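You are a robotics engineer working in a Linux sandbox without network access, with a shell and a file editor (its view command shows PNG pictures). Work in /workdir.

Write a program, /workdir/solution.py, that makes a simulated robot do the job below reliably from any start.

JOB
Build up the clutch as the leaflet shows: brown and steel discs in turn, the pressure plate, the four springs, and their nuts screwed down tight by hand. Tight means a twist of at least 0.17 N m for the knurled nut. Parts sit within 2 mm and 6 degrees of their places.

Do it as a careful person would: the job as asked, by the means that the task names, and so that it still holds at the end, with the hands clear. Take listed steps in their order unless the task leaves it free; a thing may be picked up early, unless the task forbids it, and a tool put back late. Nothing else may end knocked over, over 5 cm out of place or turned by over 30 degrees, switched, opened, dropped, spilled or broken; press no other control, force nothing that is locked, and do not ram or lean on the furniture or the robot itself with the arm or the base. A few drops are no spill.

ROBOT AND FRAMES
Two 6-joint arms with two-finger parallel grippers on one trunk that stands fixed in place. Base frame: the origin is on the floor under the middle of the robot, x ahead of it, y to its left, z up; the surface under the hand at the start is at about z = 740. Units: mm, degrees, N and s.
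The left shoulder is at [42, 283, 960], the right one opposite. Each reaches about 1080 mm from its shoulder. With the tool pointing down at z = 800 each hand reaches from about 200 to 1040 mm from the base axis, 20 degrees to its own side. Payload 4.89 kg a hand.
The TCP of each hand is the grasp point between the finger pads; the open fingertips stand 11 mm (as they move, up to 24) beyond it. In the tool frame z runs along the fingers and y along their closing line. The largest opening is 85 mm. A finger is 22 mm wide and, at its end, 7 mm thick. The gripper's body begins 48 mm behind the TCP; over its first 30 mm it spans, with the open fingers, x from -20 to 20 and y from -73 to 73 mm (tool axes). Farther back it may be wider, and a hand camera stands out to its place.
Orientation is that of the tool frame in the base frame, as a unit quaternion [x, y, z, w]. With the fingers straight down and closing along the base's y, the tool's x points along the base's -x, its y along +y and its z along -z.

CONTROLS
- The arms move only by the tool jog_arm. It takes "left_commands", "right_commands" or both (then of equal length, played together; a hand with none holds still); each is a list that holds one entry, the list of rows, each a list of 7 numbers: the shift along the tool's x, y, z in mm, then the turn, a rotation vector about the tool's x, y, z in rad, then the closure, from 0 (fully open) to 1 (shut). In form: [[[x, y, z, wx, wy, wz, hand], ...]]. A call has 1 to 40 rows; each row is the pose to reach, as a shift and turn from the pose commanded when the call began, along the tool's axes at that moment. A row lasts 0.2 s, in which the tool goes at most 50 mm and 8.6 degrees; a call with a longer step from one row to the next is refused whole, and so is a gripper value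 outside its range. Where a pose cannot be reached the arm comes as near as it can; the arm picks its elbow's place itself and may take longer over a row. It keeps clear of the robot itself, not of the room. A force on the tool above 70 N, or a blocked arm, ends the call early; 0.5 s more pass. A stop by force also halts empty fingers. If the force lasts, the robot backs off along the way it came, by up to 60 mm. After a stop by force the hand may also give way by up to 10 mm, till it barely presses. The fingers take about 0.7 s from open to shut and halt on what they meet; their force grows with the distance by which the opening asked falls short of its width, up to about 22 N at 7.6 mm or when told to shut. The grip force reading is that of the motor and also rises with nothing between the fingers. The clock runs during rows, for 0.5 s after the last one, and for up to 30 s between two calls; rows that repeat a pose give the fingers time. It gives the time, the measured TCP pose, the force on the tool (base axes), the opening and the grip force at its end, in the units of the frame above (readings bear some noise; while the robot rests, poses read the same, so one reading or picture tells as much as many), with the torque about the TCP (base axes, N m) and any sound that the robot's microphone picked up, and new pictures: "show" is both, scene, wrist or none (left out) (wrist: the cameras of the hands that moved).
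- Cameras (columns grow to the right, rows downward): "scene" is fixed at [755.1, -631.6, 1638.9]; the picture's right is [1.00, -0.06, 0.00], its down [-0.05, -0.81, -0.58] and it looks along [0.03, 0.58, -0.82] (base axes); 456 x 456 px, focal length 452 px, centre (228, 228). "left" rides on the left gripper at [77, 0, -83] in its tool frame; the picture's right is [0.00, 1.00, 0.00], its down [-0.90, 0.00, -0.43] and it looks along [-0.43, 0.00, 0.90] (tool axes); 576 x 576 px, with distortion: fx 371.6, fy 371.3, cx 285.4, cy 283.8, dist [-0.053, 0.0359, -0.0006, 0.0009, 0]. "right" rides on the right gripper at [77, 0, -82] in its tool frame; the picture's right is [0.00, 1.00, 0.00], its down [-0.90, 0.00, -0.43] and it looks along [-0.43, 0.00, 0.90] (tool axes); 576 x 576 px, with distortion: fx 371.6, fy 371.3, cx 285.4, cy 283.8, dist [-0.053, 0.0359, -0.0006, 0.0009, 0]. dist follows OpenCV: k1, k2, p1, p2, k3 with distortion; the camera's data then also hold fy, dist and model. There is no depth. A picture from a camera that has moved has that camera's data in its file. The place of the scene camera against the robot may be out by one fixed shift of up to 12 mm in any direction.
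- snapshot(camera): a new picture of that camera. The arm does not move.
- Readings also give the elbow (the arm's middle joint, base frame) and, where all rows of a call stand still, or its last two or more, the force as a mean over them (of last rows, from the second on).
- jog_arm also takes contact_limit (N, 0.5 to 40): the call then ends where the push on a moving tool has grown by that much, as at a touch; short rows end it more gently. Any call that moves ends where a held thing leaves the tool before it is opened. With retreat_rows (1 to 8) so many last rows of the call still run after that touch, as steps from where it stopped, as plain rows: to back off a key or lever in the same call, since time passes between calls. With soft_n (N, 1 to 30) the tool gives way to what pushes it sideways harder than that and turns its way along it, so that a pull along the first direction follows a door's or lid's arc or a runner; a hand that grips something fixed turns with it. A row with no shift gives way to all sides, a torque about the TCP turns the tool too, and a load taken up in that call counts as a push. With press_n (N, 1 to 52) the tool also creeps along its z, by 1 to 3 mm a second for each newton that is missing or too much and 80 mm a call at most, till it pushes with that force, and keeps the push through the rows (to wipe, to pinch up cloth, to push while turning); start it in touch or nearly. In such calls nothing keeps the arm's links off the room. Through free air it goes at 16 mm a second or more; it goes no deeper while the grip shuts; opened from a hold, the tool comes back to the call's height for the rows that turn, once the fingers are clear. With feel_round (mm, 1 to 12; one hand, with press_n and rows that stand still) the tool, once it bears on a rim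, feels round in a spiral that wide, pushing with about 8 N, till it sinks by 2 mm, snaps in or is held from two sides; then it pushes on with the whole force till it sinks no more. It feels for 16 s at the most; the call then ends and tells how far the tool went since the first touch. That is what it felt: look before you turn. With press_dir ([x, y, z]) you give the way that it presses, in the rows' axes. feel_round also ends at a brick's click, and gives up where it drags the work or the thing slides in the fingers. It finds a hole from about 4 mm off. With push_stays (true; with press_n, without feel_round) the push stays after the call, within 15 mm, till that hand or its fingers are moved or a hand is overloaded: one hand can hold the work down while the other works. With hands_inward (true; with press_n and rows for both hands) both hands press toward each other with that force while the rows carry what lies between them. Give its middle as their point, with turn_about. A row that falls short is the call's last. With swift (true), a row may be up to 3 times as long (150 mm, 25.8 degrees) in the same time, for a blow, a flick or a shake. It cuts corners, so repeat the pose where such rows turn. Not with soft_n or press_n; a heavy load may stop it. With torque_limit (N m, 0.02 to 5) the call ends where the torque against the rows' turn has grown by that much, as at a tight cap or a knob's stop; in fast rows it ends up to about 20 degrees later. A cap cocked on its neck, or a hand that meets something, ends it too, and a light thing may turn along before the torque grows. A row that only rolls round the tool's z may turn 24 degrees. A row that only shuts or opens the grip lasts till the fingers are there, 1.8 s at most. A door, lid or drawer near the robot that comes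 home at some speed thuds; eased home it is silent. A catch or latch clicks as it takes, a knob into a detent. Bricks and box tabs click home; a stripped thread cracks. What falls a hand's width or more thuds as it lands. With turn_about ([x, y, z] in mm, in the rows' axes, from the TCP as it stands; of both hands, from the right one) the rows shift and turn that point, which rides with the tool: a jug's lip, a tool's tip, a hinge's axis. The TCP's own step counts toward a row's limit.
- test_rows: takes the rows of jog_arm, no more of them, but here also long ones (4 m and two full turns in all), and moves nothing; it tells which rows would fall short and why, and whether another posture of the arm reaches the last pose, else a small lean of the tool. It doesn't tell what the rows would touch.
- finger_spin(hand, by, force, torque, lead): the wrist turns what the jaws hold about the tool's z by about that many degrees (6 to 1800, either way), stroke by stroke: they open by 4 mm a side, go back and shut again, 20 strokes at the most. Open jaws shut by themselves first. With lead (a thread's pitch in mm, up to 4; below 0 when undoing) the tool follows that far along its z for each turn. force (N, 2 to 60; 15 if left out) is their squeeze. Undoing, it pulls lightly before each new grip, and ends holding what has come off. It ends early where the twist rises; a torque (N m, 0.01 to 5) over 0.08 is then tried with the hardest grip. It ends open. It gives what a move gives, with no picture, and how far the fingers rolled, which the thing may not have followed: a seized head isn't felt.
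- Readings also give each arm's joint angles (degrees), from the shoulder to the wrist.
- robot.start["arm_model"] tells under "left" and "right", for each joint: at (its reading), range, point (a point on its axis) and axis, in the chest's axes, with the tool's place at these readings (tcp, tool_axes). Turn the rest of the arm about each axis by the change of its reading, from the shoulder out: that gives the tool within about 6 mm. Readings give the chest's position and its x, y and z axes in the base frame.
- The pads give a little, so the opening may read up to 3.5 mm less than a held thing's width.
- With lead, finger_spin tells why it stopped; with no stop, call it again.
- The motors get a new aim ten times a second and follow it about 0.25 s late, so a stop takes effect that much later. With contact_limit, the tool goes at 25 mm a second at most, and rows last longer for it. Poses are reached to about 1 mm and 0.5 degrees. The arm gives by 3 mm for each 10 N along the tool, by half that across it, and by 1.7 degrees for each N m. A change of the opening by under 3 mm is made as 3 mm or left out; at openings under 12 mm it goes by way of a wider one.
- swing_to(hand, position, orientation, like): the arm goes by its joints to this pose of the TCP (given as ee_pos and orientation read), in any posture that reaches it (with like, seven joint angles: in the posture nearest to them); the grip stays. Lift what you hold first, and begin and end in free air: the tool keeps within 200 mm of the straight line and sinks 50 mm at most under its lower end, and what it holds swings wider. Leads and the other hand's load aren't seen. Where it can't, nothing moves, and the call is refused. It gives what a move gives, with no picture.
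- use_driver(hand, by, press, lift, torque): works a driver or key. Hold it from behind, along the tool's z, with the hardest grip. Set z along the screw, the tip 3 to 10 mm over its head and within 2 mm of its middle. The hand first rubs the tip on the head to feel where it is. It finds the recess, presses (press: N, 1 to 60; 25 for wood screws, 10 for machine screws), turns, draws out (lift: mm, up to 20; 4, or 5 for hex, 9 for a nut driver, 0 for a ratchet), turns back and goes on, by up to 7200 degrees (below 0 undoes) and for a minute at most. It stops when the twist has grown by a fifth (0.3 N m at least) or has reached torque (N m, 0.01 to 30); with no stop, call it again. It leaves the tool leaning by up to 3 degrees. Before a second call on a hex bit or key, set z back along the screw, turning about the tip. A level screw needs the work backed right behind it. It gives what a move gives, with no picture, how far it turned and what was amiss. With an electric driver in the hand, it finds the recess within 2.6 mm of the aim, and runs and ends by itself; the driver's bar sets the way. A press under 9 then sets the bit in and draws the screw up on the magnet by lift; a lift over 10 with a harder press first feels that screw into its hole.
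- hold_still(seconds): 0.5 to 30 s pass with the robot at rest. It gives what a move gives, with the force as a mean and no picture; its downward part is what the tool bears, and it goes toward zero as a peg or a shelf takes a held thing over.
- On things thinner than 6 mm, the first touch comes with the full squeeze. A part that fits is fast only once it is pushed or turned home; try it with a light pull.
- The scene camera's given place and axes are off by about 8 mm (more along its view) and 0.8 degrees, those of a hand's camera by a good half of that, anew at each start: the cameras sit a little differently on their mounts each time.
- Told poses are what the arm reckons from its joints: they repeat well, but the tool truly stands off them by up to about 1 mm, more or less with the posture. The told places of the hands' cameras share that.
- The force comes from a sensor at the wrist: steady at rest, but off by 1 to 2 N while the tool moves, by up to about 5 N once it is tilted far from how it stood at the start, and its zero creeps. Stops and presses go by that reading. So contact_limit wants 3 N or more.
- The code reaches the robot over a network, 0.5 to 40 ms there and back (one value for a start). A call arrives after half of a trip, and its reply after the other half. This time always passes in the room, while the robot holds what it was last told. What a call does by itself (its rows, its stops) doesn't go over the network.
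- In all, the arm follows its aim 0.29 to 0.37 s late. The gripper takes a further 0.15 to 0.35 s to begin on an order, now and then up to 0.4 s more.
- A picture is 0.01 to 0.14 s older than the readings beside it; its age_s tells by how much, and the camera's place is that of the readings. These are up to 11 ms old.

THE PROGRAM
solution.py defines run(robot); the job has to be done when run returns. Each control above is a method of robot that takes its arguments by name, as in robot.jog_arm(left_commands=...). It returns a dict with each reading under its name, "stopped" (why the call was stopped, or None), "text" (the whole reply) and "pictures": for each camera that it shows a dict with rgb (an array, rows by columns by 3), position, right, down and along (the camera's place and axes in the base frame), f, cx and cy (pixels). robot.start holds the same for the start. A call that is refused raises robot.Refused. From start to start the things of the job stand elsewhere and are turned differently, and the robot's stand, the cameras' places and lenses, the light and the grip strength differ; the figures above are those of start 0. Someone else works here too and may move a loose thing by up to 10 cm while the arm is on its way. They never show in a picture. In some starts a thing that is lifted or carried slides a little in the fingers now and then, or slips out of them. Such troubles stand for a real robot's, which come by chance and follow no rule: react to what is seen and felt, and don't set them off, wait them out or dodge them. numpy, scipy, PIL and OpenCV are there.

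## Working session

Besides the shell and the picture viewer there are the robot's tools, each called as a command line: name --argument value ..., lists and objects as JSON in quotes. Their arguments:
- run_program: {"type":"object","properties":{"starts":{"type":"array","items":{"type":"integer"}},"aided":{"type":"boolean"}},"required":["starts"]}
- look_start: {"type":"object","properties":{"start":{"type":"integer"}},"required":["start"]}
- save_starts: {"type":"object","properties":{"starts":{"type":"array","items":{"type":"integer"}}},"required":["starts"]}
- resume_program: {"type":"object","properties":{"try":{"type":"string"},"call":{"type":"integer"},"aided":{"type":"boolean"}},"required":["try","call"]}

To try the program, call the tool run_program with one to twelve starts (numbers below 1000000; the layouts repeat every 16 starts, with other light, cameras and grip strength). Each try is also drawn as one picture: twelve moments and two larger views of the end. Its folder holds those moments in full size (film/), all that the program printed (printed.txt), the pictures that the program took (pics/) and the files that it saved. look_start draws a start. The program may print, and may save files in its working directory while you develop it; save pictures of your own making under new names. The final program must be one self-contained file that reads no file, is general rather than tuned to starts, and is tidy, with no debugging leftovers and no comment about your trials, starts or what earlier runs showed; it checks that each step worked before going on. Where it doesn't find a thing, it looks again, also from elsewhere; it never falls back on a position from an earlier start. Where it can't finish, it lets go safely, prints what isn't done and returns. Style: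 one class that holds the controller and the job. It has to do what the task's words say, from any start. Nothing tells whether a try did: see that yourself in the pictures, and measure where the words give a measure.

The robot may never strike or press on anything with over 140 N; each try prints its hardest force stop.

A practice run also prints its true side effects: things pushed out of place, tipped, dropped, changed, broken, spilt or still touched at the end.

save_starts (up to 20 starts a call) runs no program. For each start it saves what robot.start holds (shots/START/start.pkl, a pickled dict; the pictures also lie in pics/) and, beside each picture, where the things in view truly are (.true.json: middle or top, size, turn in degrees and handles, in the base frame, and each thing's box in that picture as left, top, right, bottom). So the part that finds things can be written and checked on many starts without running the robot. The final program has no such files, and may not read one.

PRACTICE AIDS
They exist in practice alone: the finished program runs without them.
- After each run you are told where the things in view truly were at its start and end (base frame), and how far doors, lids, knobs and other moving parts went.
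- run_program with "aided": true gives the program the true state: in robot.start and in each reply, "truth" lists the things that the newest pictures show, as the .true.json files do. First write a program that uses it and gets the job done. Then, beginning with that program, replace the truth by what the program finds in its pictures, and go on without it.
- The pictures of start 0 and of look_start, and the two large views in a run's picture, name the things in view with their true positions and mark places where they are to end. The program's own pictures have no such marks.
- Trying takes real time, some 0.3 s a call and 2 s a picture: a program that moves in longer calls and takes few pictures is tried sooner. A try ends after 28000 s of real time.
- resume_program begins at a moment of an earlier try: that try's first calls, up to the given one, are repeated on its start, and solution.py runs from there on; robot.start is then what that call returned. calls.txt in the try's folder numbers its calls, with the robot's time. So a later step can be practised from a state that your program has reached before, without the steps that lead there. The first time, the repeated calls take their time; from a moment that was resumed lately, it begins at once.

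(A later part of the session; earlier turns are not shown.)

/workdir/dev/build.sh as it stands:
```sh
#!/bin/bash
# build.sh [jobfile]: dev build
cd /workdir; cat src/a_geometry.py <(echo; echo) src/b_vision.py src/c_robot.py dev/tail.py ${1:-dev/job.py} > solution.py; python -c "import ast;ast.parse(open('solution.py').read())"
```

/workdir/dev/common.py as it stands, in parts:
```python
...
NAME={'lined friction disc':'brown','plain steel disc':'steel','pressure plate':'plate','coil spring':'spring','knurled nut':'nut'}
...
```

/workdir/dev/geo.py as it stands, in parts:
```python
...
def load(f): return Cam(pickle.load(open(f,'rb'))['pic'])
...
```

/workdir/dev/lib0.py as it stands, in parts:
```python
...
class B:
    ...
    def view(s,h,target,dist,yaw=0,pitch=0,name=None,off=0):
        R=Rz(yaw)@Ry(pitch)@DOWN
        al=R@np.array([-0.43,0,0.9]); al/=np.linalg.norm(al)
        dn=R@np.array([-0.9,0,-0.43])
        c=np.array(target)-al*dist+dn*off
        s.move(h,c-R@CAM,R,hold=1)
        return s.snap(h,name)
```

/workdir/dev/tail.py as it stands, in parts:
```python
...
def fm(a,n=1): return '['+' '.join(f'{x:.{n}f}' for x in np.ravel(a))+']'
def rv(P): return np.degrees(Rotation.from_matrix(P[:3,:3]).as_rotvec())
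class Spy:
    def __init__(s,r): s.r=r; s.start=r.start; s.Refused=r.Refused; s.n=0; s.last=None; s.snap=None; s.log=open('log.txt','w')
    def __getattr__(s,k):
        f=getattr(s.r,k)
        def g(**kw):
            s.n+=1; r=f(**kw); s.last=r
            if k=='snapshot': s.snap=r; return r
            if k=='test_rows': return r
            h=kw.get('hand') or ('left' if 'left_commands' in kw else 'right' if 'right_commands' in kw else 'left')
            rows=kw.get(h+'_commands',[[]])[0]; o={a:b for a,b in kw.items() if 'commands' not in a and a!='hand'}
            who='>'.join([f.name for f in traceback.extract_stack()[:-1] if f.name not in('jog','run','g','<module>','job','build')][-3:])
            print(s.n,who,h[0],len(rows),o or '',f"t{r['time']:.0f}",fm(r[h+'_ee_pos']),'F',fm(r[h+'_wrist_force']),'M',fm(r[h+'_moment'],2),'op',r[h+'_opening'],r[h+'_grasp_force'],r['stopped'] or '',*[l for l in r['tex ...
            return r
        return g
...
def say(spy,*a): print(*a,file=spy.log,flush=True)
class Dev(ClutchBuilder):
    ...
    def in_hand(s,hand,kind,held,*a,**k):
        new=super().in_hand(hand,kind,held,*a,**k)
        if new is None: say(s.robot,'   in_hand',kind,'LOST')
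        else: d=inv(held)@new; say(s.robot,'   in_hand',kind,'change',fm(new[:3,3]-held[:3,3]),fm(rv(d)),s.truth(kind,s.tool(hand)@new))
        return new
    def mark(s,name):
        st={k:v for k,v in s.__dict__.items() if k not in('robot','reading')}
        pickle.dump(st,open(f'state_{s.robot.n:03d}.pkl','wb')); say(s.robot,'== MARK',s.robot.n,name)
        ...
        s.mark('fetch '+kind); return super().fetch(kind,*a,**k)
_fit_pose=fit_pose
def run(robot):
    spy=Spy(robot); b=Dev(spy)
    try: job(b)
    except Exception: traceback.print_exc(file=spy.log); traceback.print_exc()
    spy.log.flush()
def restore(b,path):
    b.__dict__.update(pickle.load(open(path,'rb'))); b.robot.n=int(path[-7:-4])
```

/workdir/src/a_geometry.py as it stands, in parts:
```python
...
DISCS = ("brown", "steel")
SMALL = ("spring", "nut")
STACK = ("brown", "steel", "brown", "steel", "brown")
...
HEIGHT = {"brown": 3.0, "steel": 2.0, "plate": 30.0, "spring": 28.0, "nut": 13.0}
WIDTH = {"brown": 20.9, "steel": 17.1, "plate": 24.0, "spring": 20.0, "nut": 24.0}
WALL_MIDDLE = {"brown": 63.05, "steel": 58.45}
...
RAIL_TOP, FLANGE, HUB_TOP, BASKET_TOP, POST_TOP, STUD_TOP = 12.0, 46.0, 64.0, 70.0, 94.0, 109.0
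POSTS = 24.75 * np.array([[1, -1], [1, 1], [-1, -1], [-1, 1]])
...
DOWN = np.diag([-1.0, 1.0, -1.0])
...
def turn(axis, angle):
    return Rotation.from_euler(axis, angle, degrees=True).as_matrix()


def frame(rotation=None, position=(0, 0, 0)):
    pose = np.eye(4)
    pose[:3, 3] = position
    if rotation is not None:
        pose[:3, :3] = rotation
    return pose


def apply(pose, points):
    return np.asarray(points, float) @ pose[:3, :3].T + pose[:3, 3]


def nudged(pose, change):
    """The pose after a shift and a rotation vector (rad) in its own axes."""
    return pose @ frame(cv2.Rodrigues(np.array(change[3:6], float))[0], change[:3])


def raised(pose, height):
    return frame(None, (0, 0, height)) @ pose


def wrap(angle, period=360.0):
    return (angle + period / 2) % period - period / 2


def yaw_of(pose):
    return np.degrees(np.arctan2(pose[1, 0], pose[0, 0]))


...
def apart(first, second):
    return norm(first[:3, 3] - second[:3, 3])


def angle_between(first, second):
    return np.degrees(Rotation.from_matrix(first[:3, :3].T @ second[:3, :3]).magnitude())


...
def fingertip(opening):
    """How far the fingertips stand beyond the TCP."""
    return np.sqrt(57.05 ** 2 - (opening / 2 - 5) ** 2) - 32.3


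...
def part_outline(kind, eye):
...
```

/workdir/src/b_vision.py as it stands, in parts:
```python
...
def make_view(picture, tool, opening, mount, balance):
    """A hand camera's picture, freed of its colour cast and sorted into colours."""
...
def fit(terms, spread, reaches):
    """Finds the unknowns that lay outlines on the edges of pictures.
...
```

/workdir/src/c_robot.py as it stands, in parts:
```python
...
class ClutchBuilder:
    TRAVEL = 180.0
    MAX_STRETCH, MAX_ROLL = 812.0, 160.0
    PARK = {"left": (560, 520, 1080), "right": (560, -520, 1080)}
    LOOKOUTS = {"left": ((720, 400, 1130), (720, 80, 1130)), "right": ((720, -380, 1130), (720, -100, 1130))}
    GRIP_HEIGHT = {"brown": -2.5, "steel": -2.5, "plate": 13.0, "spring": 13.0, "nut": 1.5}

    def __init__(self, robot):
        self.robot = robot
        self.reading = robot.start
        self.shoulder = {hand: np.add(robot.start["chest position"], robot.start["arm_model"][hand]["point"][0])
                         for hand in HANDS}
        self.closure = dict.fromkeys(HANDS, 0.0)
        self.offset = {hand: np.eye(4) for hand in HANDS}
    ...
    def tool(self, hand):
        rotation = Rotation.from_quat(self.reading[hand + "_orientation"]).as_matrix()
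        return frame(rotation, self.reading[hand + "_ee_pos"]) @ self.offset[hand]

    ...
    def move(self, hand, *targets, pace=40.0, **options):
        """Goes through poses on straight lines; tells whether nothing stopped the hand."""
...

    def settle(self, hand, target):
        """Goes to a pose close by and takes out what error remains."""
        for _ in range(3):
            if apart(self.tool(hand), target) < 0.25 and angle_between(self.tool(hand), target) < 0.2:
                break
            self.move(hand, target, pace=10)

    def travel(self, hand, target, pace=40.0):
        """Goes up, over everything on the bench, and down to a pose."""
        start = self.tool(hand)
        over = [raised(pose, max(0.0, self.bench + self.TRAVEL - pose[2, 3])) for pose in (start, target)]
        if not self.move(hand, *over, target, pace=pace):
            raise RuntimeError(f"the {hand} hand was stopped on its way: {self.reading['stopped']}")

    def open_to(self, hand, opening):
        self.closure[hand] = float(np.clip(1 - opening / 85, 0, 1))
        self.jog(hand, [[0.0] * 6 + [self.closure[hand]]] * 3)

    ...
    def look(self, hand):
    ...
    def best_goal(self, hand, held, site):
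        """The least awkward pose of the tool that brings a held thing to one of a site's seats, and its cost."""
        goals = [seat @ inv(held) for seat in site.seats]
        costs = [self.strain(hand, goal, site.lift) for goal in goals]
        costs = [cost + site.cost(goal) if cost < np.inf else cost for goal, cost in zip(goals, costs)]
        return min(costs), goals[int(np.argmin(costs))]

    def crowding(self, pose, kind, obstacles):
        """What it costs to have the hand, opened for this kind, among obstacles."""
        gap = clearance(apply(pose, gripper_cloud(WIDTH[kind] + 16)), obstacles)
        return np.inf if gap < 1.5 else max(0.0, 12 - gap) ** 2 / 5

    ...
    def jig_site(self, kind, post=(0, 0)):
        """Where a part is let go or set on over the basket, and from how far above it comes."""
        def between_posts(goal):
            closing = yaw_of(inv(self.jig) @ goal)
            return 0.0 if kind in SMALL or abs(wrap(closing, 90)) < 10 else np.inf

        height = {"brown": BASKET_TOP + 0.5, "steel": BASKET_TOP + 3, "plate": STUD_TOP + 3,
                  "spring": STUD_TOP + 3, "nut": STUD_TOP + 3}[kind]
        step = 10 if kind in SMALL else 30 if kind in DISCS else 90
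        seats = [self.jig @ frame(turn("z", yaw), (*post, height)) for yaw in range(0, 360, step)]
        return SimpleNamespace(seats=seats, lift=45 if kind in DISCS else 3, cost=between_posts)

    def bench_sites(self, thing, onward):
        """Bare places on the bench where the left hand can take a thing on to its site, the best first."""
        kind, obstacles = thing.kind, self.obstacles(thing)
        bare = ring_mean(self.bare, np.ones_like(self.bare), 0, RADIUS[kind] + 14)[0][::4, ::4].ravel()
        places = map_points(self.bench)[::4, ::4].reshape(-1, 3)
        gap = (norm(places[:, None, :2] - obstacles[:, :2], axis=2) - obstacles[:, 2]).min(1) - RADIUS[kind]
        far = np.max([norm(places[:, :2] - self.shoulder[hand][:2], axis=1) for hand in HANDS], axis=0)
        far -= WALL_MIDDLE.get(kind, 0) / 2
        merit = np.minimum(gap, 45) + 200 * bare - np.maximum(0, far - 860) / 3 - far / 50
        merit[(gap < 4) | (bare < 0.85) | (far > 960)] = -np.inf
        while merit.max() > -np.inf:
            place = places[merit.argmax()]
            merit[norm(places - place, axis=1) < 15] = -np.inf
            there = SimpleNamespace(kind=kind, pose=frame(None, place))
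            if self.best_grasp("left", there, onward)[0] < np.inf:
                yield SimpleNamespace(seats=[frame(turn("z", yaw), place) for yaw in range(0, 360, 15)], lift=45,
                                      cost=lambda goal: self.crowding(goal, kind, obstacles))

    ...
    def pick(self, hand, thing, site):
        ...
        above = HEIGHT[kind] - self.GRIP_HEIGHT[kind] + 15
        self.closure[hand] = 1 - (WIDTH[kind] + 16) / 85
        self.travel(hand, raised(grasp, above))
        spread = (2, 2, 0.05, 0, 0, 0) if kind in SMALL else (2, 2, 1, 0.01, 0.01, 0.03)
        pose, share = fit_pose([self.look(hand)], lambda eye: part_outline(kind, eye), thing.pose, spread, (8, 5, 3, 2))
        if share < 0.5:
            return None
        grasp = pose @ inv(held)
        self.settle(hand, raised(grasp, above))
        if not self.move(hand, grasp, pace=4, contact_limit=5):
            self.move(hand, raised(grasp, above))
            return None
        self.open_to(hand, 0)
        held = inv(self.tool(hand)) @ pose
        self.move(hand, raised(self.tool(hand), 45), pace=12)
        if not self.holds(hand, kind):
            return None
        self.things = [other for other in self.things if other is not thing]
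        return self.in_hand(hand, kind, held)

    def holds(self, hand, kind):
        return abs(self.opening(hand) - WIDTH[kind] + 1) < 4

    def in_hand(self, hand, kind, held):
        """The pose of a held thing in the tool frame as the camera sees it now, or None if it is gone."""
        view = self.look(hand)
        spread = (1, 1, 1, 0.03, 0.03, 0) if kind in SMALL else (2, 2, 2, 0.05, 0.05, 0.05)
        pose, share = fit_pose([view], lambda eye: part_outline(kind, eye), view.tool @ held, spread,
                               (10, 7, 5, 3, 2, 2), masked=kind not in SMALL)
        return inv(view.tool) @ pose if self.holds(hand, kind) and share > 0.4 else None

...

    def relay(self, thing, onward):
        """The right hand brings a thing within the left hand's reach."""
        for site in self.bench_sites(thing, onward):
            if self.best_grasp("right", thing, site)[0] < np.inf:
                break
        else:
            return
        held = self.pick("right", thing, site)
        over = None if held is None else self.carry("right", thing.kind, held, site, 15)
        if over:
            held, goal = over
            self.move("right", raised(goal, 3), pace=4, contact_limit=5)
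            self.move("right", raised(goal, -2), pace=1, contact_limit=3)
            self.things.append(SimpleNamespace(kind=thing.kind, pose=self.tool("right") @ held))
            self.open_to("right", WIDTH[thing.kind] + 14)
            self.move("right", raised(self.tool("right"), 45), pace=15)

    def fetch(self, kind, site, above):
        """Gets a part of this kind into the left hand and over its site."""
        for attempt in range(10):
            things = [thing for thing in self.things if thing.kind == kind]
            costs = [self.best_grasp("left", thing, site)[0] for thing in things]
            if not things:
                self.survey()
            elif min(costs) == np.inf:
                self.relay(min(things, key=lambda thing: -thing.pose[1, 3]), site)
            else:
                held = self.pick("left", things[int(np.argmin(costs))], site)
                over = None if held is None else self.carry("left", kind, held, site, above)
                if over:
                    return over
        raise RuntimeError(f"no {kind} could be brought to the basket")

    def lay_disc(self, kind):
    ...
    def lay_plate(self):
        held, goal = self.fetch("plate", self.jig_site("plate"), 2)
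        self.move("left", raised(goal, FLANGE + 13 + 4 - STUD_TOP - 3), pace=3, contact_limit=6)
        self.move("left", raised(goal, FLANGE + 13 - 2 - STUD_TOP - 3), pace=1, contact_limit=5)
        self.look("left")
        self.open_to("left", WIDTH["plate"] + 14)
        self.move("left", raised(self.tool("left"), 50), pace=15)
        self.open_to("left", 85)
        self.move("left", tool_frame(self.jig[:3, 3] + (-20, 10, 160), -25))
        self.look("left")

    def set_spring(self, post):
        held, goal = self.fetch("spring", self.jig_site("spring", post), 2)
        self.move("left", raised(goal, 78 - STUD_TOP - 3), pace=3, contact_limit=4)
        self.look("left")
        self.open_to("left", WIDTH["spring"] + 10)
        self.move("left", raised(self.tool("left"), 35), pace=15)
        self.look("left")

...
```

```bash
cd /workdir; python - <<'E'
s=open('src/c_robot.py').read()
a=s.index('    def settle'); b=s.index('    def travel')
s=s[:a]+'''    def settle(self, hand, target, tolerance=0.35):
        """Takes out what error remains. The joints stick on small steps, so each try comes anew from one side."""
        for _ in range(4):
            error = self.tool(hand)[:3, 3] - target[:3, 3]
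            if norm(error * (1, 1, 0.5)) < tolerance and angle_between(self.tool(hand), target) < 0.3:
                break
            self.move(hand, frame(None, (-1.5, 1.5, 2)) @ target, target, pace=10)

'''+s[b:]
s=s.replace("        self.settle(hand, raised(grasp, above))\n        if not self.move(hand, grasp","        self.settle(hand, raised(grasp, above), 0.6)\n        if not self.move(hand, grasp")
open('src/c_robot.py','w').write(s)
t=open('dev/tail.py').read()
t=t.replace("    def mark(s,name):","""    def settle(s,hand,target,*a):
        n=s.robot.n; super().settle(hand,target,*a); say(s.robot,'   settled',s.robot.n-n,fm(s.tool(hand)[:3,3]-target[:3,3],2),f'{angle_between(s.tool(hand),target):.2f}')
    def mark(s,name):""")
t=t.replace("            print(s.n,who,h[0]","            if 'settle' not in who: print(s.n,who,h[0]")
open('dev/tail.py','w').write(t)
E
cat > dev/job.py <<'E'
def job(b):
    restore(b,'/workdir/runs/005_start0/state_022.pkl')
    for kind in STACK[:2]: b.lay_disc(kind)
E
dev/build.sh
```

```text
(no output)
```

resume_program --try "005_start0" --call 22 --aided true

```text
start 0: the program ran to its end; ended at 121 s after 59 calls; force stops 0; side effects: none; picture: runs/007_start0/film.png
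truly, at the start (base frame, mm): lined friction disc middle [680.0, 290.0, 753.0], turned -82.0 degrees; plain steel disc middle [704.0, 505.0, 753.0], turned -73.0 degrees; lined friction disc middle [923.0, -96.0, 749.0], turned -102.0 degrees; plain steel disc middle [886.0, 297.0, 753.0], turned -86.0 degrees; lined friction disc middle [886.0, 475.0, 754.0], turned -73.0 degrees; pressure plate middle [952.0, -358.0, 755.0], turned 15.0 degrees; coil spring middle [742.0, -59.0, 754.0], turned -112.0 degrees; coil spring middle [697.0, -55.0, 754.0], turned -37.0 degrees; coil spring middle [798.0, -108.0, 754.0], turned 113.0 degrees; coil spring middle [860.0, -238.0, 754.0], turned -132.0 degrees; knurled nut middle [729.0, 17.0, 746.0], turned 118.0 degrees; knurled nut middle [605.0, -85.0, 746.0], turned 155.0 degrees; knurled nut middle [769.0, -159.0, 746.0], turned 31.0 degrees; knurled nut middle [711.0, -302.0, 746.0], turned -149.0 degrees
truly, at the end (base frame, mm): lined friction disc middle [680.0, 290.0, 753.0], turned -82.0 degrees; plain steel disc middle [704.0, 505.0, 753.0], turned -73.0 degrees; lined friction disc middle [923.0, -96.0, 749.0], turned -102.0 degrees; plain steel disc middle [830.0, 100.0, 790.0], turned -90.0 degrees; lined friction disc middle [830.0, 100.0, 788.0], turned -90.0 degrees; pressure plate middle [952.0, -358.0, 755.0], turned 15.0 degrees; coil spring middle [742.0, -59.0, 754.0], turned -112.0 degrees; coil spring middle [697.0, -55.0, 754.0], turned -37.0 degrees; coil spring middle [798.0, -108.0, 754.0], turned 113.0 degrees; coil spring middle [860.0, -238.0, 754.0], turned -132.0 degrees; knurled nut middle [729.0, 17.0, 746.0], turned 118.0 degrees; knurled nut middle [605.0, -85.0, 746.0], turned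 155.0 degrees; knurled nut middle [769.0, -159.0, 746.0], turned 31.0 degrees; knurled nut middle [711.0, -302.0, 746.0], turned -149.0 degrees; leaflet middle [1196.0, 197.0, 873.0], turned -78.0 degrees
```

```bash
cd /workdir; cut -c1-200 runs/007_start0/log.txt | head -70
```

```text
== MARK 22 fetch brown
23 fetch>pick>open_to l 3  t41 [810.2 110.1 899.5] F [0.0 -0.4 0.1] M [0.06 0.01 0.00] op 85.1 0.0 
24 pick>travel>move l 16  t45 [867.5 537.0 918.9] F [0.3 -0.1 0.1] M [0.01 0.03 0.00] op 85.1 0.1 
25 LOOK find_again l 
26 pick>travel>move l 7  t48 [868.0 535.6 795.2] F [0.0 0.2 0.3] M [-0.04 0.00 0.00] op 37.1 0.1 
27 LOOK pick l 
   settled 1 [0.24 -0.37 0.01] 0.09
29 fetch>pick>move l 7 {'contact_limit': 5} t51 [867.7 535.8 774.8] F [-0.2 -0.2 1.3] M [0.02 -0.02 0.02] op 37.1 0.0 stopped in row 7 (left hand): the force on the tool changed by as much as was aske
30 fetch>pick>move l 2  t52 [867.7 534.7 794.8] F [-0.4 -0.2 -0.1] M [0.01 -0.07 -0.01] op 37.1 0.0 
31 fetch>pick>open_to l 3  t54 [867.7 534.7 794.7] F [-0.4 -0.2 0.1] M [0.01 -0.06 -0.01] op 85.1 0.1 
32 pick>travel>move l 7  t56 [866.8 535.6 919.8] F [-0.1 -0.5 -0.4] M [0.06 -0.02 0.00] op 85.1 0.1 
33 LOOK find_again l 
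34 pick>travel>move l 7  t60 [867.9 534.9 794.8] F [0.2 -0.6 0.3] M [0.07 0.02 0.00] op 36.8 0.0 
35 LOOK pick l 
   settled 1 [-0.17 0.18 -0.18] 0.04
37 fetch>pick>move l 7 {'contact_limit': 5} t63 [867.5 535.0 774.9] F [-0.3 -0.2 1.8] M [-0.01 -0.01 0.00] op 36.8 0.1 
38 fetch>pick>open_to l 3  t65 [867.5 535.0 774.9] F [-0.2 -0.3 0.7] M [0.01 -0.03 0.00] op 19.5 21.6 
39 fetch>pick>move l 5  t66 [867.4 535.1 819.4] F [-0.1 -0.2 -0.6] M [0.04 -0.02 -0.02] op 19.5 22.1 
40 LOOK in_hand l 
   in_hand brown change [-0.3 -0.6 0.7] [0.3 0.3 -0.0] est-true [0.3 0.2 -0.0] tilt 0.2/0 yaw -0.0
41 carry>travel>move l 21  t71 [830.1 164.1 844.6] F [-0.1 -0.3 0.1] M [0.07 -0.01 0.01] op 19.5 21.1 
42 LOOK in_hand l br[1.1 0.2 84.1]t1y0
   in_hand brown change [0.1 -0.1 0.4] [0.3 0.4 -0.1] est-true [-0.4 0.0 -0.6] tilt 0.3/1 yaw 0.2
   settled 2 [0.10 -0.05 0.18] 0.27
45 _run_code>lay_disc>move l 7 {'contact_limit': 4} t76 [829.5 164.0 833.3] F [0.3 0.0 0.2] M [0.03 0.04 0.01] op 19.5 21.6 
   settled 4 [-0.20 0.45 -0.32] 0.42
50 LOOK lay_disc l br[-0.9 0.2 72.1]t1y0
51 _run_code>lay_disc>open_to l 3  t83 [829.3 164.3 832.7] F [-0.4 -0.7 0.5] M [0.08 -0.06 0.01] op 34.7 0.0 
52 LOOK lay_disc l br[0.1 0.2 48.1]t0y0
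53 _run_code>lay_disc>move l 5  t84 [829.1 164.5 882.9] F [0.2 -0.4 -0.6] M [0.05 0.03 -0.01] op 34.7 0.1 
54 _run_code>lay_disc>open_to l 3  t86 [829.2 164.6 882.9] F [0.1 -0.3 -0.4] M [0.04 0.01 0.00] op 84.8 0.1 
55 _run_code>lay_disc>move l 5  t88 [810.1 108.8 899.7] F [0.0 -0.3 -0.2] M [0.04 0.01 -0.01] op 84.8 0.0 
56 LOOK lay_disc l br[0.1 0.2 48.1]t0y0
== MARK 56 fetch steel
57 fetch>pick>open_to l 3  t89 [810.2 109.0 899.8] F [0.0 -0.1 0.0] M [0.02 0.00 -0.01] op 84.8 0.1 
58 pick>travel>move l 10  t92 [879.8 355.8 920.1] F [-0.1 -0.8 -0.4] M [0.10 -0.04 0.01] op 84.8 0.0 
59 LOOK find_again l 
60 pick>travel>move l 7  t95 [882.0 355.0 794.6] F [0.1 -0.5 0.6] M [0.05 0.01 0.01] op 33.6 0.1 
61 LOOK pick l 
   settled 0 [-0.10 0.27 0.49] 0.17
62 fetch>pick>move l 6 {'contact_limit': 5} t97 [881.9 355.3 774.6] F [0.1 0.0 1.0] M [0.07 0.03 0.01] op 33.6 0.0 
63 fetch>pick>open_to l 3  t99 [881.9 355.3 774.6] F [0.0 -0.4 0.7] M [0.06 0.04 0.02] op 16.8 22.1 
64 fetch>pick>move l 5  t100 [882.0 354.9 819.5] F [0.0 -0.3 -0.9] M [0.08 -0.01 -0.02] op 16.8 21.6 
65 LOOK in_hand l 
   in_hand steel change [-0.0 0.4 0.5] [0.1 -0.3 -0.0] est-true [0.3 -0.4 -0.2] tilt 0.3/0 yaw 0.1
66 carry>travel>move l 15  t104 [830.3 158.2 844.8] F [0.1 -0.3 -0.5] M [0.08 0.00 0.01] op 16.8 22.0 
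67 LOOK in_hand l st[0.1 0.2 84.1]t0y0 br[0.1 0.2 48.1]t0y0
   in_hand steel change [0.0 0.0 0.3] [0.7 0.4 0.1] est-true [0.7 -0.4 -0.9] tilt 0.7/0 yaw 0.4
   settled 4 [-0.50 0.22 0.37] 0.34
72 _run_code>lay_disc>move l 7 {'contact_limit': 4} t111 [830.4 158.5 835.0] F [0.0 -0.3 -0.3] M [0.08 -0.02 0.02] op 16.8 21.7 
   settled 2 [-0.10 0.12 0.27] 0.30
75 LOOK lay_disc l st[0.1 0.2 75.1]t1y0 br[0.1 0.2 48.1]t0y0
76 _run_code>lay_disc>open_to l 3  t116 [829.7 158.7 835.4] F [-0.2 -0.4 -0.3] M [0.04 -0.03 0.00] op 31.2 0.0 
77 LOOK lay_disc l st[0.1 0.2 50.1]t0y0 br[0.1 0.2 48.1]t0y0
78 _run_code>lay_disc>move l 5  t117 [829.9 158.5 885.6] F [0.1 -0.9 -0.4] M [0.12 0.02 -0.01] op 31.2 0.1 
79 _run_code>lay_disc>open_to l 3  t119 [829.8 158.5 885.6] F [0.1 -0.7 -0.2] M [0.09 0.01 0.00] op 85.1 0.0 
80 _run_code>lay_disc>move l 5  t121 [809.7 109.7 899.3] F [-0.3 -0.3 -0.2] M [0.03 -0.02 0.01] op 85.1 0.0 
81 LOOK lay_disc l st[0.1 0.2 50.1]t0y0 br[0.1 0.2 48.1]t0y0
```

```bash
cd /workdir; cat > dev/sv.py <<'E'
# sv.py run scale ncol crop n1 n2 ... : montage of saved views
import sys,pickle,cv2,numpy as np,glob
run=glob.glob(f'/workdir/runs/{int(sys.argv[1]):03d}_*')[0]; sc=float(sys.argv[2]); nc=int(sys.argv[3]); c=[0,0,576,576] if sys.argv[4]=='-' else list(map(int,sys.argv[4].split(',')))
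ims=[]
for n in sys.argv[5:]:
    d=pickle.load(open(f'{run}/v{int(n):03d}.pkl','rb')); im=cv2.resize(d['pic']['rgb'][c[1]:c[3],c[0]:c[2],::-1],None,fx=sc,fy=sc,interpolation=cv2.INTER_CUBIC if sc>=1 else cv2.INTER_AREA)
    cv2.putText(im,f"{n} {d['who']}",(3,14),0,0.45,(0,255,255),1); ims.append(im)
while len(ims)%nc: ims.append(ims[0]*0)
cv2.imwrite('/workdir/view/v.png',np.vstack([np.hstack(ims[i:i+nc]) for i in range(0,len(ims),nc)]))
E
python dev/sv.py 7 0.8 3 30,30,546,546 40 50 56 65 75 81
```

```text
(no output)
```

View /workdir/view/v.png

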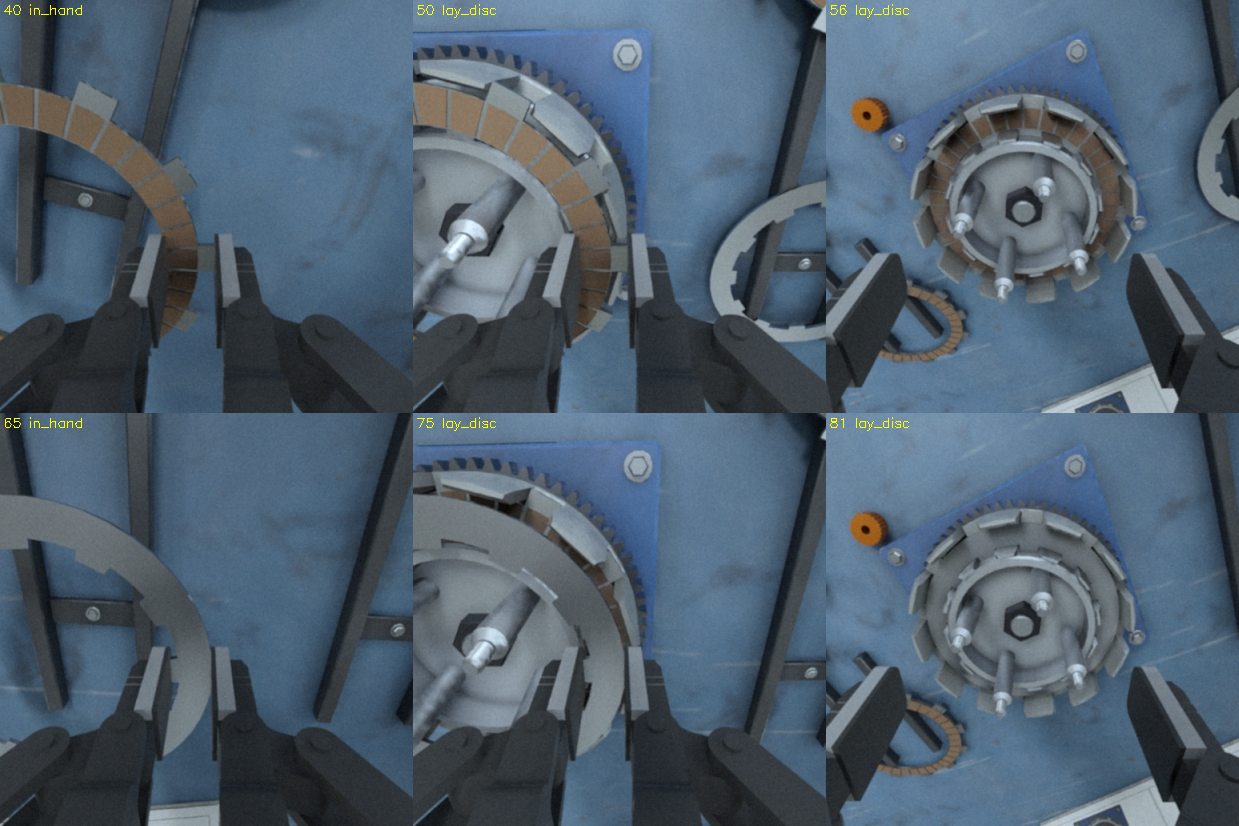

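```bash
cd /workdir; tail -2 runs/007_start0/calls.txt; python - <<'E'
s=open('src/c_robot.py').read()
s=s.replace("""        if not self.move(hand, grasp, pace=4, contact_limit=5):
""","""        self.move(hand, grasp, pace=4, contact_limit=5)
        if apart(self.tool(hand), grasp) > 2:
""")
open('src/c_robot.py','w').write(s)
t=open('dev/tail.py').read()
t=t.replace("    try: job(b)\n","    try: job(b); b.mark('end')\n").replace("'<module>',","'<module>','_run_code',").replace("r['stopped'] or ''","(r['stopped'] or '')[:60]")
open('dev/tail.py','w').write(t)
E
cat > dev/job.py <<'E'
def job(b):
    restore(b,'/workdir/runs/007_start0/state_056.pkl')
    for kind in STACK[1:]: b.lay_disc(kind)
    b.lay_plate()
    for post in POSTS: b.set_spring(post)
E
dev/build.sh
```

```text
80 121.0 s jog_arm
81 121.0 s snapshot
```

resume_program --try "007_start0" --call 56 --aided true

```text
start 0: the program ran to its end; ended at 258 s after 102 calls; force stops 0; side effects: none; picture: runs/008_start0/film.png
truly, at the start (base frame, mm): lined friction disc middle [680.0, 290.0, 753.0], turned -82.0 degrees; plain steel disc middle [704.0, 505.0, 753.0], turned -73.0 degrees; lined friction disc middle [923.0, -96.0, 749.0], turned -102.0 degrees; plain steel disc middle [886.0, 297.0, 753.0], turned -86.0 degrees; lined friction disc middle [886.0, 475.0, 754.0], turned -73.0 degrees; pressure plate middle [952.0, -358.0, 755.0], turned 15.0 degrees; coil spring middle [742.0, -59.0, 754.0], turned -112.0 degrees; coil spring middle [697.0, -55.0, 754.0], turned -37.0 degrees; coil spring middle [798.0, -108.0, 754.0], turned 113.0 degrees; coil spring middle [860.0, -238.0, 754.0], turned -132.0 degrees; knurled nut middle [729.0, 17.0, 746.0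], turned 118.0 degrees; knurled nut middle [605.0, -85.0, 746.0], turned 155.0 degrees; knurled nut middle [769.0, -159.0, 746.0], turned 31.0 degrees; knurled nut middle [711.0, -302.0, 746.0], turned -149.0 degrees
truly, at the end (base frame, mm): lined friction disc middle [830.0, 99.0, 793.0], turned -90.0 degrees; plain steel disc middle [718.0, 314.0, 753.0], turned -88.0 degrees; lined friction disc middle [923.0, -96.0, 749.0], turned -102.0 degrees; plain steel disc middle [830.0, 100.0, 790.0], turned -89.0 degrees; lined friction disc middle [830.0, 100.0, 788.0], turned -90.0 degrees; pressure plate middle [952.0, -358.0, 755.0], turned 15.0 degrees; coil spring middle [742.0, -59.0, 754.0], turned -112.0 degrees; coil spring middle [697.0, -55.0, 754.0], turned -37.0 degrees; coil spring middle [798.0, -108.0, 754.0], turned 113.0 degrees; coil spring middle [860.0, -238.0, 754.0], turned -132.0 degrees; knurled nut middle [729.0, 17.0, 746.0], turned 118.0 degrees; knurled nut middle [605.0, -85.0, 746.0], turned 155.0 degrees; knurled nut middle [769.0, -159.0, 746.0], turned 31.0 degrees; knurled nut middle [711.0, -302.0, 746.0], turned -149.0 degrees
Traceback (most recent call last):
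  File "solution.py", line 1030, in run
    try: job(b); b.mark('end')
         ~~~^^^
  File "solution.py", line 1037, in job
    for kind in STACK[1:]: b.lay_disc(kind)
                           ~~~~~~~~~~^^^^^^
  File "solution.py", line 933, in lay_disc
    held, goal = self.fetch(kind, self.jig_site(kind), 10)
                 ~~~~~~~~~~^^^^^^^^^^^^^^^^^^^^^^^^^^^^^^^
  File "solution.py", line 1026, in fetch
    s.mark('fetch '+kind); return super().fetch(kind,*a,**k)
                                  ~~~~~~~~~~~~~^^^^^^^^^^^^^
  File "solution.py", line 922, in fetch
    self.survey()
    ~~~~~~~~~~~^^
  File "solution.py", line 720, in survey
    self.travel(hand, tool_frame(np.add(place, shift)))
    ~~~~~~~~~~~^^^^^^^^^^^^^^^^^^^^^^^^^^^^^^^^^^^^^^^^
  File "solution.py", line 671, in travel
    raise RuntimeError(f"the {hand} hand was stopped on its way: {self.reading['stopped']}")
RuntimeError: the left hand was stopped on its way: stopped in row 5 (left hand): the held thing left the tool; the commanded pose is now the measured one
```

```bash
cd /workdir; sed -n '/MARK 1[0-9][0-9] fetch steel/,$p' runs/008_start0/log.txt | cut -c1-190 | head -70
```

```text
== MARK 106 fetch steel
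107 fetch>pick>open_to l 3  t156 [809.8 109.5 900.4] F [0.5 -0.8 0.0] M [0.11 0.04 0.00] op 85.1 0.0 
108 pick>travel>move l 15  t160 [685.5 561.9 918.5] F [0.2 -1.0 -0.3] M [0.12 0.01 0.00] op 85.1 0.0 
109 LOOK find_again l 
110 pick>travel>move l 7  t163 [686.7 560.1 793.4] F [-0.1 -0.4 0.1] M [0.04 -0.01 0.01] op 33.3 0.0 
111 LOOK pick l 
   settled 2 [0.11 -0.09 0.19] 0.21
114 fetch>pick>move l 6 {'contact_limit': 5} t167 [686.9 560.6 774.1] F [0.3 -0.6 0.5] M [0.08 0.02 0.02] op 33.3 0.0 
115 fetch>pick>open_to l 3  t169 [687.0 560.6 774.1] F [0.4 -0.7 0.5] M [0.08 0.02 0.03] op 16.8 22.2 
116 fetch>pick>move l 5  t170 [686.6 560.7 818.6] F [0.0 -0.4 -1.0] M [0.09 0.00 -0.02] op 16.8 21.6 
117 LOOK in_hand l 
   in_hand steel change [-0.2 -0.5 -0.0] [0.1 -0.0 -0.0] est-true [-0.2 -0.2 -0.6] tilt 0.2/0 yaw 0.1
118 carry>travel>move l 23  t176 [831.6 159.4 844.7] F [0.3 -0.6 -0.3] M [0.12 0.04 0.02] op 16.8 22.3 
119 LOOK in_hand l br[0.1 -0.8 53.1]t0y0 st[2.1 1.2 77.1]t7y0 st[0.1 0.2 50.1]t0y1 br[0.1 0.2 48.1]t0y0
   in_hand steel LOST
120 park>travel>move l 16  t180 [557.8 517.8 1081.2] F [0.7 -1.2 -0.9] M [0.21 0.07 0.00] op 16.8 21.8 
121 survey>travel>move r 9  t182 [719.8 -379.2 1130.3] F [0.0 -0.7 0.4] M [0.09 -0.04 -0.01] op 85.1 0.0 
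122 LOOK survey r 
123 survey>travel>move r 10  t186 [719.3 -100.1 1130.3] F [0.2 -0.4 0.5] M [0.08 -0.02 -0.02] op 85.1 0.0 
124 LOOK survey r 
125 park>travel>move r 15  t190 [561.9 -521.3 1080.1] F [0.5 0.4 0.0] M [-0.05 0.05 -0.02] op 85.1 0.0 
126 survey>travel>move l 9  t192 [720.1 400.0 1131.2] F [0.1 -0.4 -0.8] M [0.07 0.01 0.00] op 16.8 21.6 
127 LOOK survey l 
128 survey>travel>move l 12  t196 [718.2 80.3 1129.1] F [0.0 -0.3 -0.6] M [0.08 -0.01 0.00] op 16.8 21.9 
129 LOOK survey l 
130 park>travel>move l 15  t200 [560.4 519.7 1081.1] F [0.7 -1.1 -0.4] M [0.21 0.07 0.01] op 16.8 21.9 
131 survey>travel>move r 9  t203 [719.7 -380.2 1129.6] F [0.1 -0.1 0.9] M [0.03 -0.02 -0.02] op 85.1 0.0 
132 LOOK survey r 
133 survey>travel>move r 11  t206 [719.5 -100.0 1129.5] F [-0.2 -0.4 -0.2] M [0.08 -0.06 -0.01] op 85.1 0.1 
134 LOOK survey r 
135 park>travel>move r 15  t211 [560.3 -520.5 1079.1] F [0.2 -0.7 0.6] M [0.12 0.03 -0.04] op 85.1 0.2 
136 survey>travel>move l 9  t214 [720.6 400.4 1129.3] F [0.4 -0.1 -1.0] M [0.05 0.04 -0.01] op 16.8 21.7 
137 LOOK survey l 
138 survey>travel>move l 12  t217 [719.4 80.4 1130.0] F [0.3 -0.1 -0.5] M [0.05 0.05 0.00] op 16.8 21.3 
139 LOOK survey l 
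140 park>travel>move l 15  t222 [560.3 519.7 1079.7] F [0.3 -0.7 -0.6] M [0.15 0.02 0.01] op 16.8 22.0 
141 survey>travel>move r 9  t224 [720.4 -380.8 1129.3] F [-0.4 -1.0 0.0] M [0.13 -0.07 -0.03] op 85.1 0.0 
142 LOOK survey r 
143 survey>travel>move r 11  t228 [721.5 -99.9 1130.4] F [0.5 0.2 0.0] M [-0.02 0.04 -0.03] op 85.1 0.1 
144 LOOK survey r 
145 park>travel>move r 15  t232 [560.5 -520.2 1079.5] F [0.6 -0.2 -0.2] M [0.02 0.06 -0.01] op 85.1 0.0 
146 survey>travel>move l 9  t235 [720.5 400.3 1130.2] F [-0.3 0.2 -0.7] M [0.01 -0.05 0.01] op 16.8 22.3 
147 LOOK survey l 
148 survey>travel>move l 12  t238 [721.4 79.9 1130.5] F [-0.1 -0.2 -0.6] M [0.06 0.00 0.00] op 16.8 22.0 
149 LOOK survey l 
150 park>travel>move l 15  t243 [556.5 519.3 1080.2] F [0.4 -1.2 -0.4] M [0.21 0.04 0.01] op 16.8 21.9 
151 survey>travel>move r 9  t245 [720.8 -380.6 1128.8] F [0.1 -0.1 -0.1] M [0.01 0.01 -0.01] op 85.1 0.0 
152 LOOK survey r 
153 survey>travel>move r 11  t249 [718.4 -100.2 1131.6] F [-0.2 -0.4 0.3] M [0.05 -0.05 -0.04] op 85.1 0.1 
154 LOOK survey r 
155 park>travel>move r 15  t253 [562.0 -521.2 1079.2] F [0.0 0.6 0.8] M [-0.08 -0.03 -0.02] op 85.1 0.1 
156 survey>travel>move l 9  t256 [720.6 399.5 1128.6] F [0.0 -0.4 -0.1] M [0.08 -0.02 0.00] op 16.8 21.6 
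157 LOOK survey l 
158 survey>travel>move l 11  t258 [720.4 278.7 1129.3] F [0.3 -0.3 0.0] M [0.02 0.03 -0.01] op 0.0 16.1 stopped in row 5 (left hand): the held thing left the tool;  heard: thud, thud stopped
Traceback (most recent call last):
  File "solution.py", line 1030, in run
    try: job(b); b.mark('end')
         ~~~^^^
  File "solution.py", line 1037, in job
    for kind in STACK[1:]: b.lay_disc(kind)
                           ~~~~~~~~~~^^^^^^
  File "solution.py", line 933, in lay_disc
    held, goal = self.fetch(kind, self.jig_site(kind), 10)
                 ~~~~~~~~~~^^^^^^^^^^^^^^^^^^^^^^^^^^^^^^^
  File "solution.py", line 1026, in fetch
    s.mark('fetch '+kind); return super().fetch(kind,*a,**k)
                                  ~~~~~~~~~~~~~^^^^^^^^^^^^^
  File "solution.py", line 922, in fetch
    self.survey()
    ~~~~~~~~~~~^^
```

```bash
cd /workdir; cat >> dev/common.py <<'E'
def load(run,n):
    d=pickle.load(open(glob.glob(f'/workdir/runs/{int(run):03d}_*')[0]+f'/v{int(n):03d}.pkl','rb'))
    v=make_view(d['pic'],d['tool'],d['opening'],d['mount'],d['balance']); T=d['truth']; v.d=d
    v.T=[t for t in (T['things'] if isinstance(T,dict) else T or []) if t['name'] in NAME]; return v
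def fm(a,n=1): return '['+' '.join(f'{x:.{n}f}' for x in np.ravel(a))+']'
def rv(P): return np.degrees(Rotation.from_matrix(P[:3,:3]).as_rotvec())
E
python - <<'E'
exec(open('dev/common.py').read())
for n in (117,119,127,129,137,139,147,149,157):
    v=load(8,n)
    for t in v.T:
        if NAME[t['name']]=='steel' and t['centre'][2]>795: print(n,fm(apply(inv(v.tool),t['centre'])),t['tilt'],round(wrap(t['yaw']-yaw_of(v.tool)),1),t['size'])
print(t)
E
python dev/sv.py 8 0.7 3 30,30,546,546 117 119 157
```

```text
117 [-0.8 -58.5 20.4] 0 90.2 [134.0, 134.0, 2.0]
119 [-0.9 -58.4 27.8] 7 90.2 [134.0, 134.0, 2.0]
127 [-0.6 -58.0 29.3] 8 89.8 [134.0, 134.0, 2.0]
129 [-1.0 -58.3 29.1] 8 90.2 [134.0, 134.0, 2.0]
137 [-0.3 -57.5 29.2] 8 89.7 [134.0, 134.0, 2.0]
139 [-0.7 -57.4 31.0] 11 90.1 [134.0, 134.0, 2.0]
147 [-0.6 -57.3 31.2] 11 90.1 [134.0, 134.0, 2.0]
149 [-0.7 -56.9 31.5] 11 90.1 [134.0, 134.0, 2.0]
157 [-0.6 -56.7 31.3] 11 90.0 [134.0, 134.0, 2.0]
{'name': 'knurled nut', 'centre': [711.0, -302.0, 746.0], 'size': [24.0, 24.0, 13.0], 'yaw': -149.0, 'tilt': 0, 'foot_top_z': [740.0, 753.0]}
```

View /workdir/view/v.png

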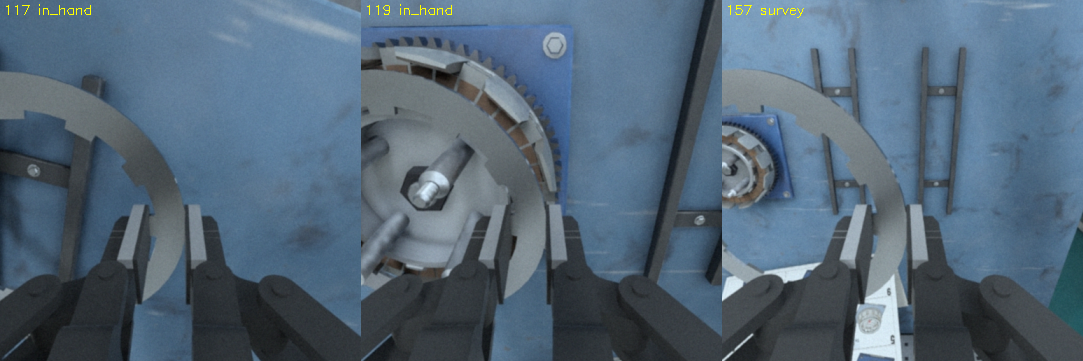

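```bash
cd /workdir; cat >> src/b_vision.py <<'E'


def fit_held(view, kind, held, slack):
    """The pose in the tool frame of a held part that may have slid or drooped, and the share of it that fits.

    The pads fix it along the closing line; slack is how far it may be off in the ways that gravity doesn't move it.
    """
    grip = frame(None, (0, 0, fingertip(WIDTH[kind]) - 4))
    before = inv(view.camera) @ view.tool
    if kind in DISCS:
        spread = (slack, slack, 1.5, 0.05, 0.02, slack / 60)
        starts = [(0, 0, 0, np.radians(droop) * np.sign(held[1, 3]), 0, 0) for droop in (0, 3, 6, 9, 12, 15, -3)]
    else:
        spread = (slack, slack, 2, slack / 40, 0.05, slack / 60 if kind == "plate" else 0)
        starts = [(0, 0, drop, 0, 0, 0) for drop in (0, 3, 6, 9)]

    def outline(eye):
        rows = part_outline(kind, eye)
        return rows * (1, 1, 1, 1, 1, 1, 0, 0, 0) if kind == "steel" else rows

    fits = []
    for start in starts:
        def pose(x, start=start):
            return nudged(grip, np.add(x, start)) @ inv(grip) @ held

        change, share, _ = fit([(view, outline, lambda x: before @ pose(x), kind not in SMALL)], spread, (6, 4, 3, 2, 2))
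        fits.append((pose(change), share))
    return max(fits, key=lambda each: each[1] + (0.03 if each is fits[0] else 0))
E
cat > dev/t_held.py <<'E'
exec(open('dev/common.py').read())
def true_held(v,kind,sgn=None):
    t=min([t for t in v.T if NAME[t['name']]==kind],key=lambda t:norm(np.array(t['centre'])-v.tool[:3,3]))
    return t,apply(inv(v.tool),t['centre'])
for run,kind,ns in ((7,'brown',(40,42,50)),(7,'steel',(65,67,75)),(8,'steel',(117,119,129,139))):
    v=load(run,ns[0]); t,c=true_held(v,kind)
    held=frame(DOWN@turn('z',0),(0,np.sign(c[1])*WALL_MIDDLE[kind],fingertip(WIDTH[kind])-2.5))
    for i,n in enumerate(ns):
        v=load(run,n); t,c=true_held(v,kind); t0=time.time()
        new,sh=fit_held(v,kind,held,1.0 if i==0 else 0.2)
        if i==0: held=new
        print(run,n,kind,round(sh,2),fm(apply(new,(0,0,HEIGHT[kind]/2))),'true',fm(c),t['tilt'],fm(rv(inv(frame(DOWN))@new)),round(time.time()-t0,1))
E
python dev/t_held.py
```

```text
7 40 brown 0.89 [-0.4 -63.7 21.8] true [-0.1 -63.8 21.7] 0 [0.5 0.1 0.1] 0.1
7 42 brown 0.75 [-0.4 -63.8 22.2] true [-0.7 -63.9 21.5] 1 [1.0 0.3 0.1] 0.1
7 50 brown 0.88 [-0.4 -63.7 22.2] true [0.0 -64.0 21.7] 1 [0.8 0.3 0.1] 0.1
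7 65 steel 0.93 [-0.6 -58.5 21.6] true [-0.4 -58.1 21.4] 0 [-0.0 -0.3 0.5] 0.1
7 67 steel 0.75 [-0.5 -58.5 21.8] true [0.0 -58.2 21.0] 0 [0.5 0.0 0.5] 0.1
7 75 steel 0.9 [-0.6 -58.5 21.7] true [-0.8 -58.5 21.0] 1 [0.1 -0.3 0.4] 0.1
8 117 steel 0.96 [-0.6 -58.5 21.1] true [-0.8 -58.5 20.4] 0 [-0.1 -0.4 0.4] 0.1
8 119 steel 0.74 [-0.4 -58.1 27.8] true [-0.9 -58.4 27.8] 7 [7.0 -0.4 0.3] 0.1
8 129 steel 0.77 [-0.5 -57.8 29.7] true [-1.0 -58.3 29.1] 8 [8.8 -0.2 0.3] 0.1
8 139 steel 0.86 [-0.5 -57.4 31.2] true [-0.7 -57.4 31.0] 11 [10.6 -0.3 0.3] 0.1
```

```bash
cd /workdir; python - <<'E'
s=open('src/c_robot.py').read()
s=s.replace('"brown": -2.5, "steel": -2.5,','"brown": -5.0, "steel": -5.0,')
s=s.replace("angle_between(self.tool(hand), target) < 0.3:","angle_between(self.tool(hand), target) < 0.45:")
s=s.replace('''        if not self.move(hand, *over, target, pace=pace):
            raise RuntimeError(f"the {hand} hand was stopped on its way: {self.reading['stopped']}")
''','''        return self.move(hand, *over, target, pace=pace)
''')
s=s.replace('"steel": BASKET_TOP + 3,','"steel": BASKET_TOP + 5.5,')
s=s.replace("return SimpleNamespace(seats=seats, lift=45 if kind in DISCS else 3, cost=between_posts)","return SimpleNamespace(seats=seats, lift=45 if kind in DISCS else 3, cost=between_posts, tolerance=0.4)")
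s=s.replace('''yield SimpleNamespace(seats=[frame(turn("z", yaw), place) for yaw in range(0, 360, 15)], lift=45,
                                      cost=lambda goal: self.crowding(goal, kind, obstacles))''','''yield SimpleNamespace(seats=[frame(turn("z", yaw), place + (0, 0, 6)) for yaw in range(0, 360, 15)],
                                      lift=40, cost=lambda goal: self.crowding(goal, kind, obstacles), tolerance=1.5)''')
s=s.replace("        return self.in_hand(hand, kind, held)\n","        return self.in_hand(hand, kind, held, 1.0)\n")
a=s.index('    def in_hand'); b=s.index('    def relay')
s=s[:a]+'''    def in_hand(self, hand, kind, held, slack=0.2):
        """The pose of a held thing in the tool frame as the camera sees it now, or None if it is gone."""
        held, share = fit_held(self.look(hand), kind, held, slack)
        return held if self.holds(hand, kind) and share > 0.4 else None

    def carry(self, hand, kind, held, site):
        """Brings a held thing to a seat of the site, making up for any slide; returns its pose in the tool frame."""
        seat = self.best_goal(hand, held, site)[1] @ held
        if not self.travel(hand, raised(seat, 10) @ inv(held), pace=30):
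            return None
        for attempt in range(5):
            before, held = held, self.in_hand(hand, kind, held)
            if held is None or attempt and apart(before, held) < 2 * site.tolerance:
                return held
            self.move(hand, raised(seat, 5) @ inv(held), seat @ inv(held), pace=4, contact_limit=6)
            self.settle(hand, seat @ inv(held), site.tolerance)
        return held

'''+s[b:]
a=s.index('        over = None if held is None else self.carry("right"'); b=s.index('    def fetch')
s=s[:a]+'''        held = None if held is None else self.carry("right", thing.kind, held, site)
        if held is not None:
            self.move("right", raised(self.tool("right"), -8), pace=1, contact_limit=3)
            self.things.append(SimpleNamespace(kind=thing.kind, pose=self.tool("right") @ held))
            self.open_to("right", WIDTH[thing.kind] + 14)
            self.move("right", raised(self.tool("right"), 45), pace=15)

'''+s[b:]
s=s.replace("def fetch(self, kind, site, above):","def fetch(self, kind, site):")
s=s.replace('''                over = None if held is None else self.carry("left", kind, held, site, above)
                if over:
                    return over
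''','''                held = None if held is None else self.carry("left", kind, held, site)
                if held is not None:
                    return held
''')
s=s.replace('''        held, goal = self.fetch(kind, self.jig_site(kind), 10)
        self.move("left", goal, pace=2, contact_limit=4)
        self.settle("left", goal)
        self.look("left")
        self.open_to("left", WIDTH[kind] + 14)
        self.look("left")
''','''        self.fetch(kind, self.jig_site(kind))
        self.open_to("left", WIDTH[kind] + 14)
''')
s=s.replace('''        held, goal = self.fetch("plate", self.jig_site("plate"), 2)
''','''        self.fetch("plate", self.jig_site("plate"))
        goal = self.tool("left")
''')
s=s.replace('''        held, goal = self.fetch("spring", self.jig_site("spring", post), 2)
''','''        self.fetch("spring", self.jig_site("spring", post))
        goal = self.tool("left")
''')
open('src/c_robot.py','w').write(s)
t=open('dev/tail.py').read()
t=t.replace("_fit_pose=fit_pose\n","""_fit_held=fit_held
def fit_held(*a):
    h,sh=_fit_held(*a); fit_held.share=sh; return h,sh
""").replace("say(s.robot,'   in_hand',kind,'LOST')","say(s.robot,'   in_hand',kind,'LOST',f'{fit_held.share:.2f}')").replace("kind,'change',","kind,f'{fit_held.share:.2f}','change',")
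t=t.replace("""            if 'settle' not in who: print""","""            if 'settle' not in who and not(QUIET and not r['stopped'] and 'heard' not in r['text'] and who.split('>')[-2] in('travel','park')): print""").replace("class Spy:","QUIET=1\nclass Spy:")
open('dev/tail.py','w').write(t)
E
cat > dev/job.py <<'E'
def job(b):
    restore(b,'/workdir/runs/008_start0/state_106.pkl')
    for kind in STACK[3:]: b.lay_disc(kind)
    b.lay_plate()
    for post in POSTS: b.set_spring(post)
E
dev/build.sh
```

```text
(no output)
```

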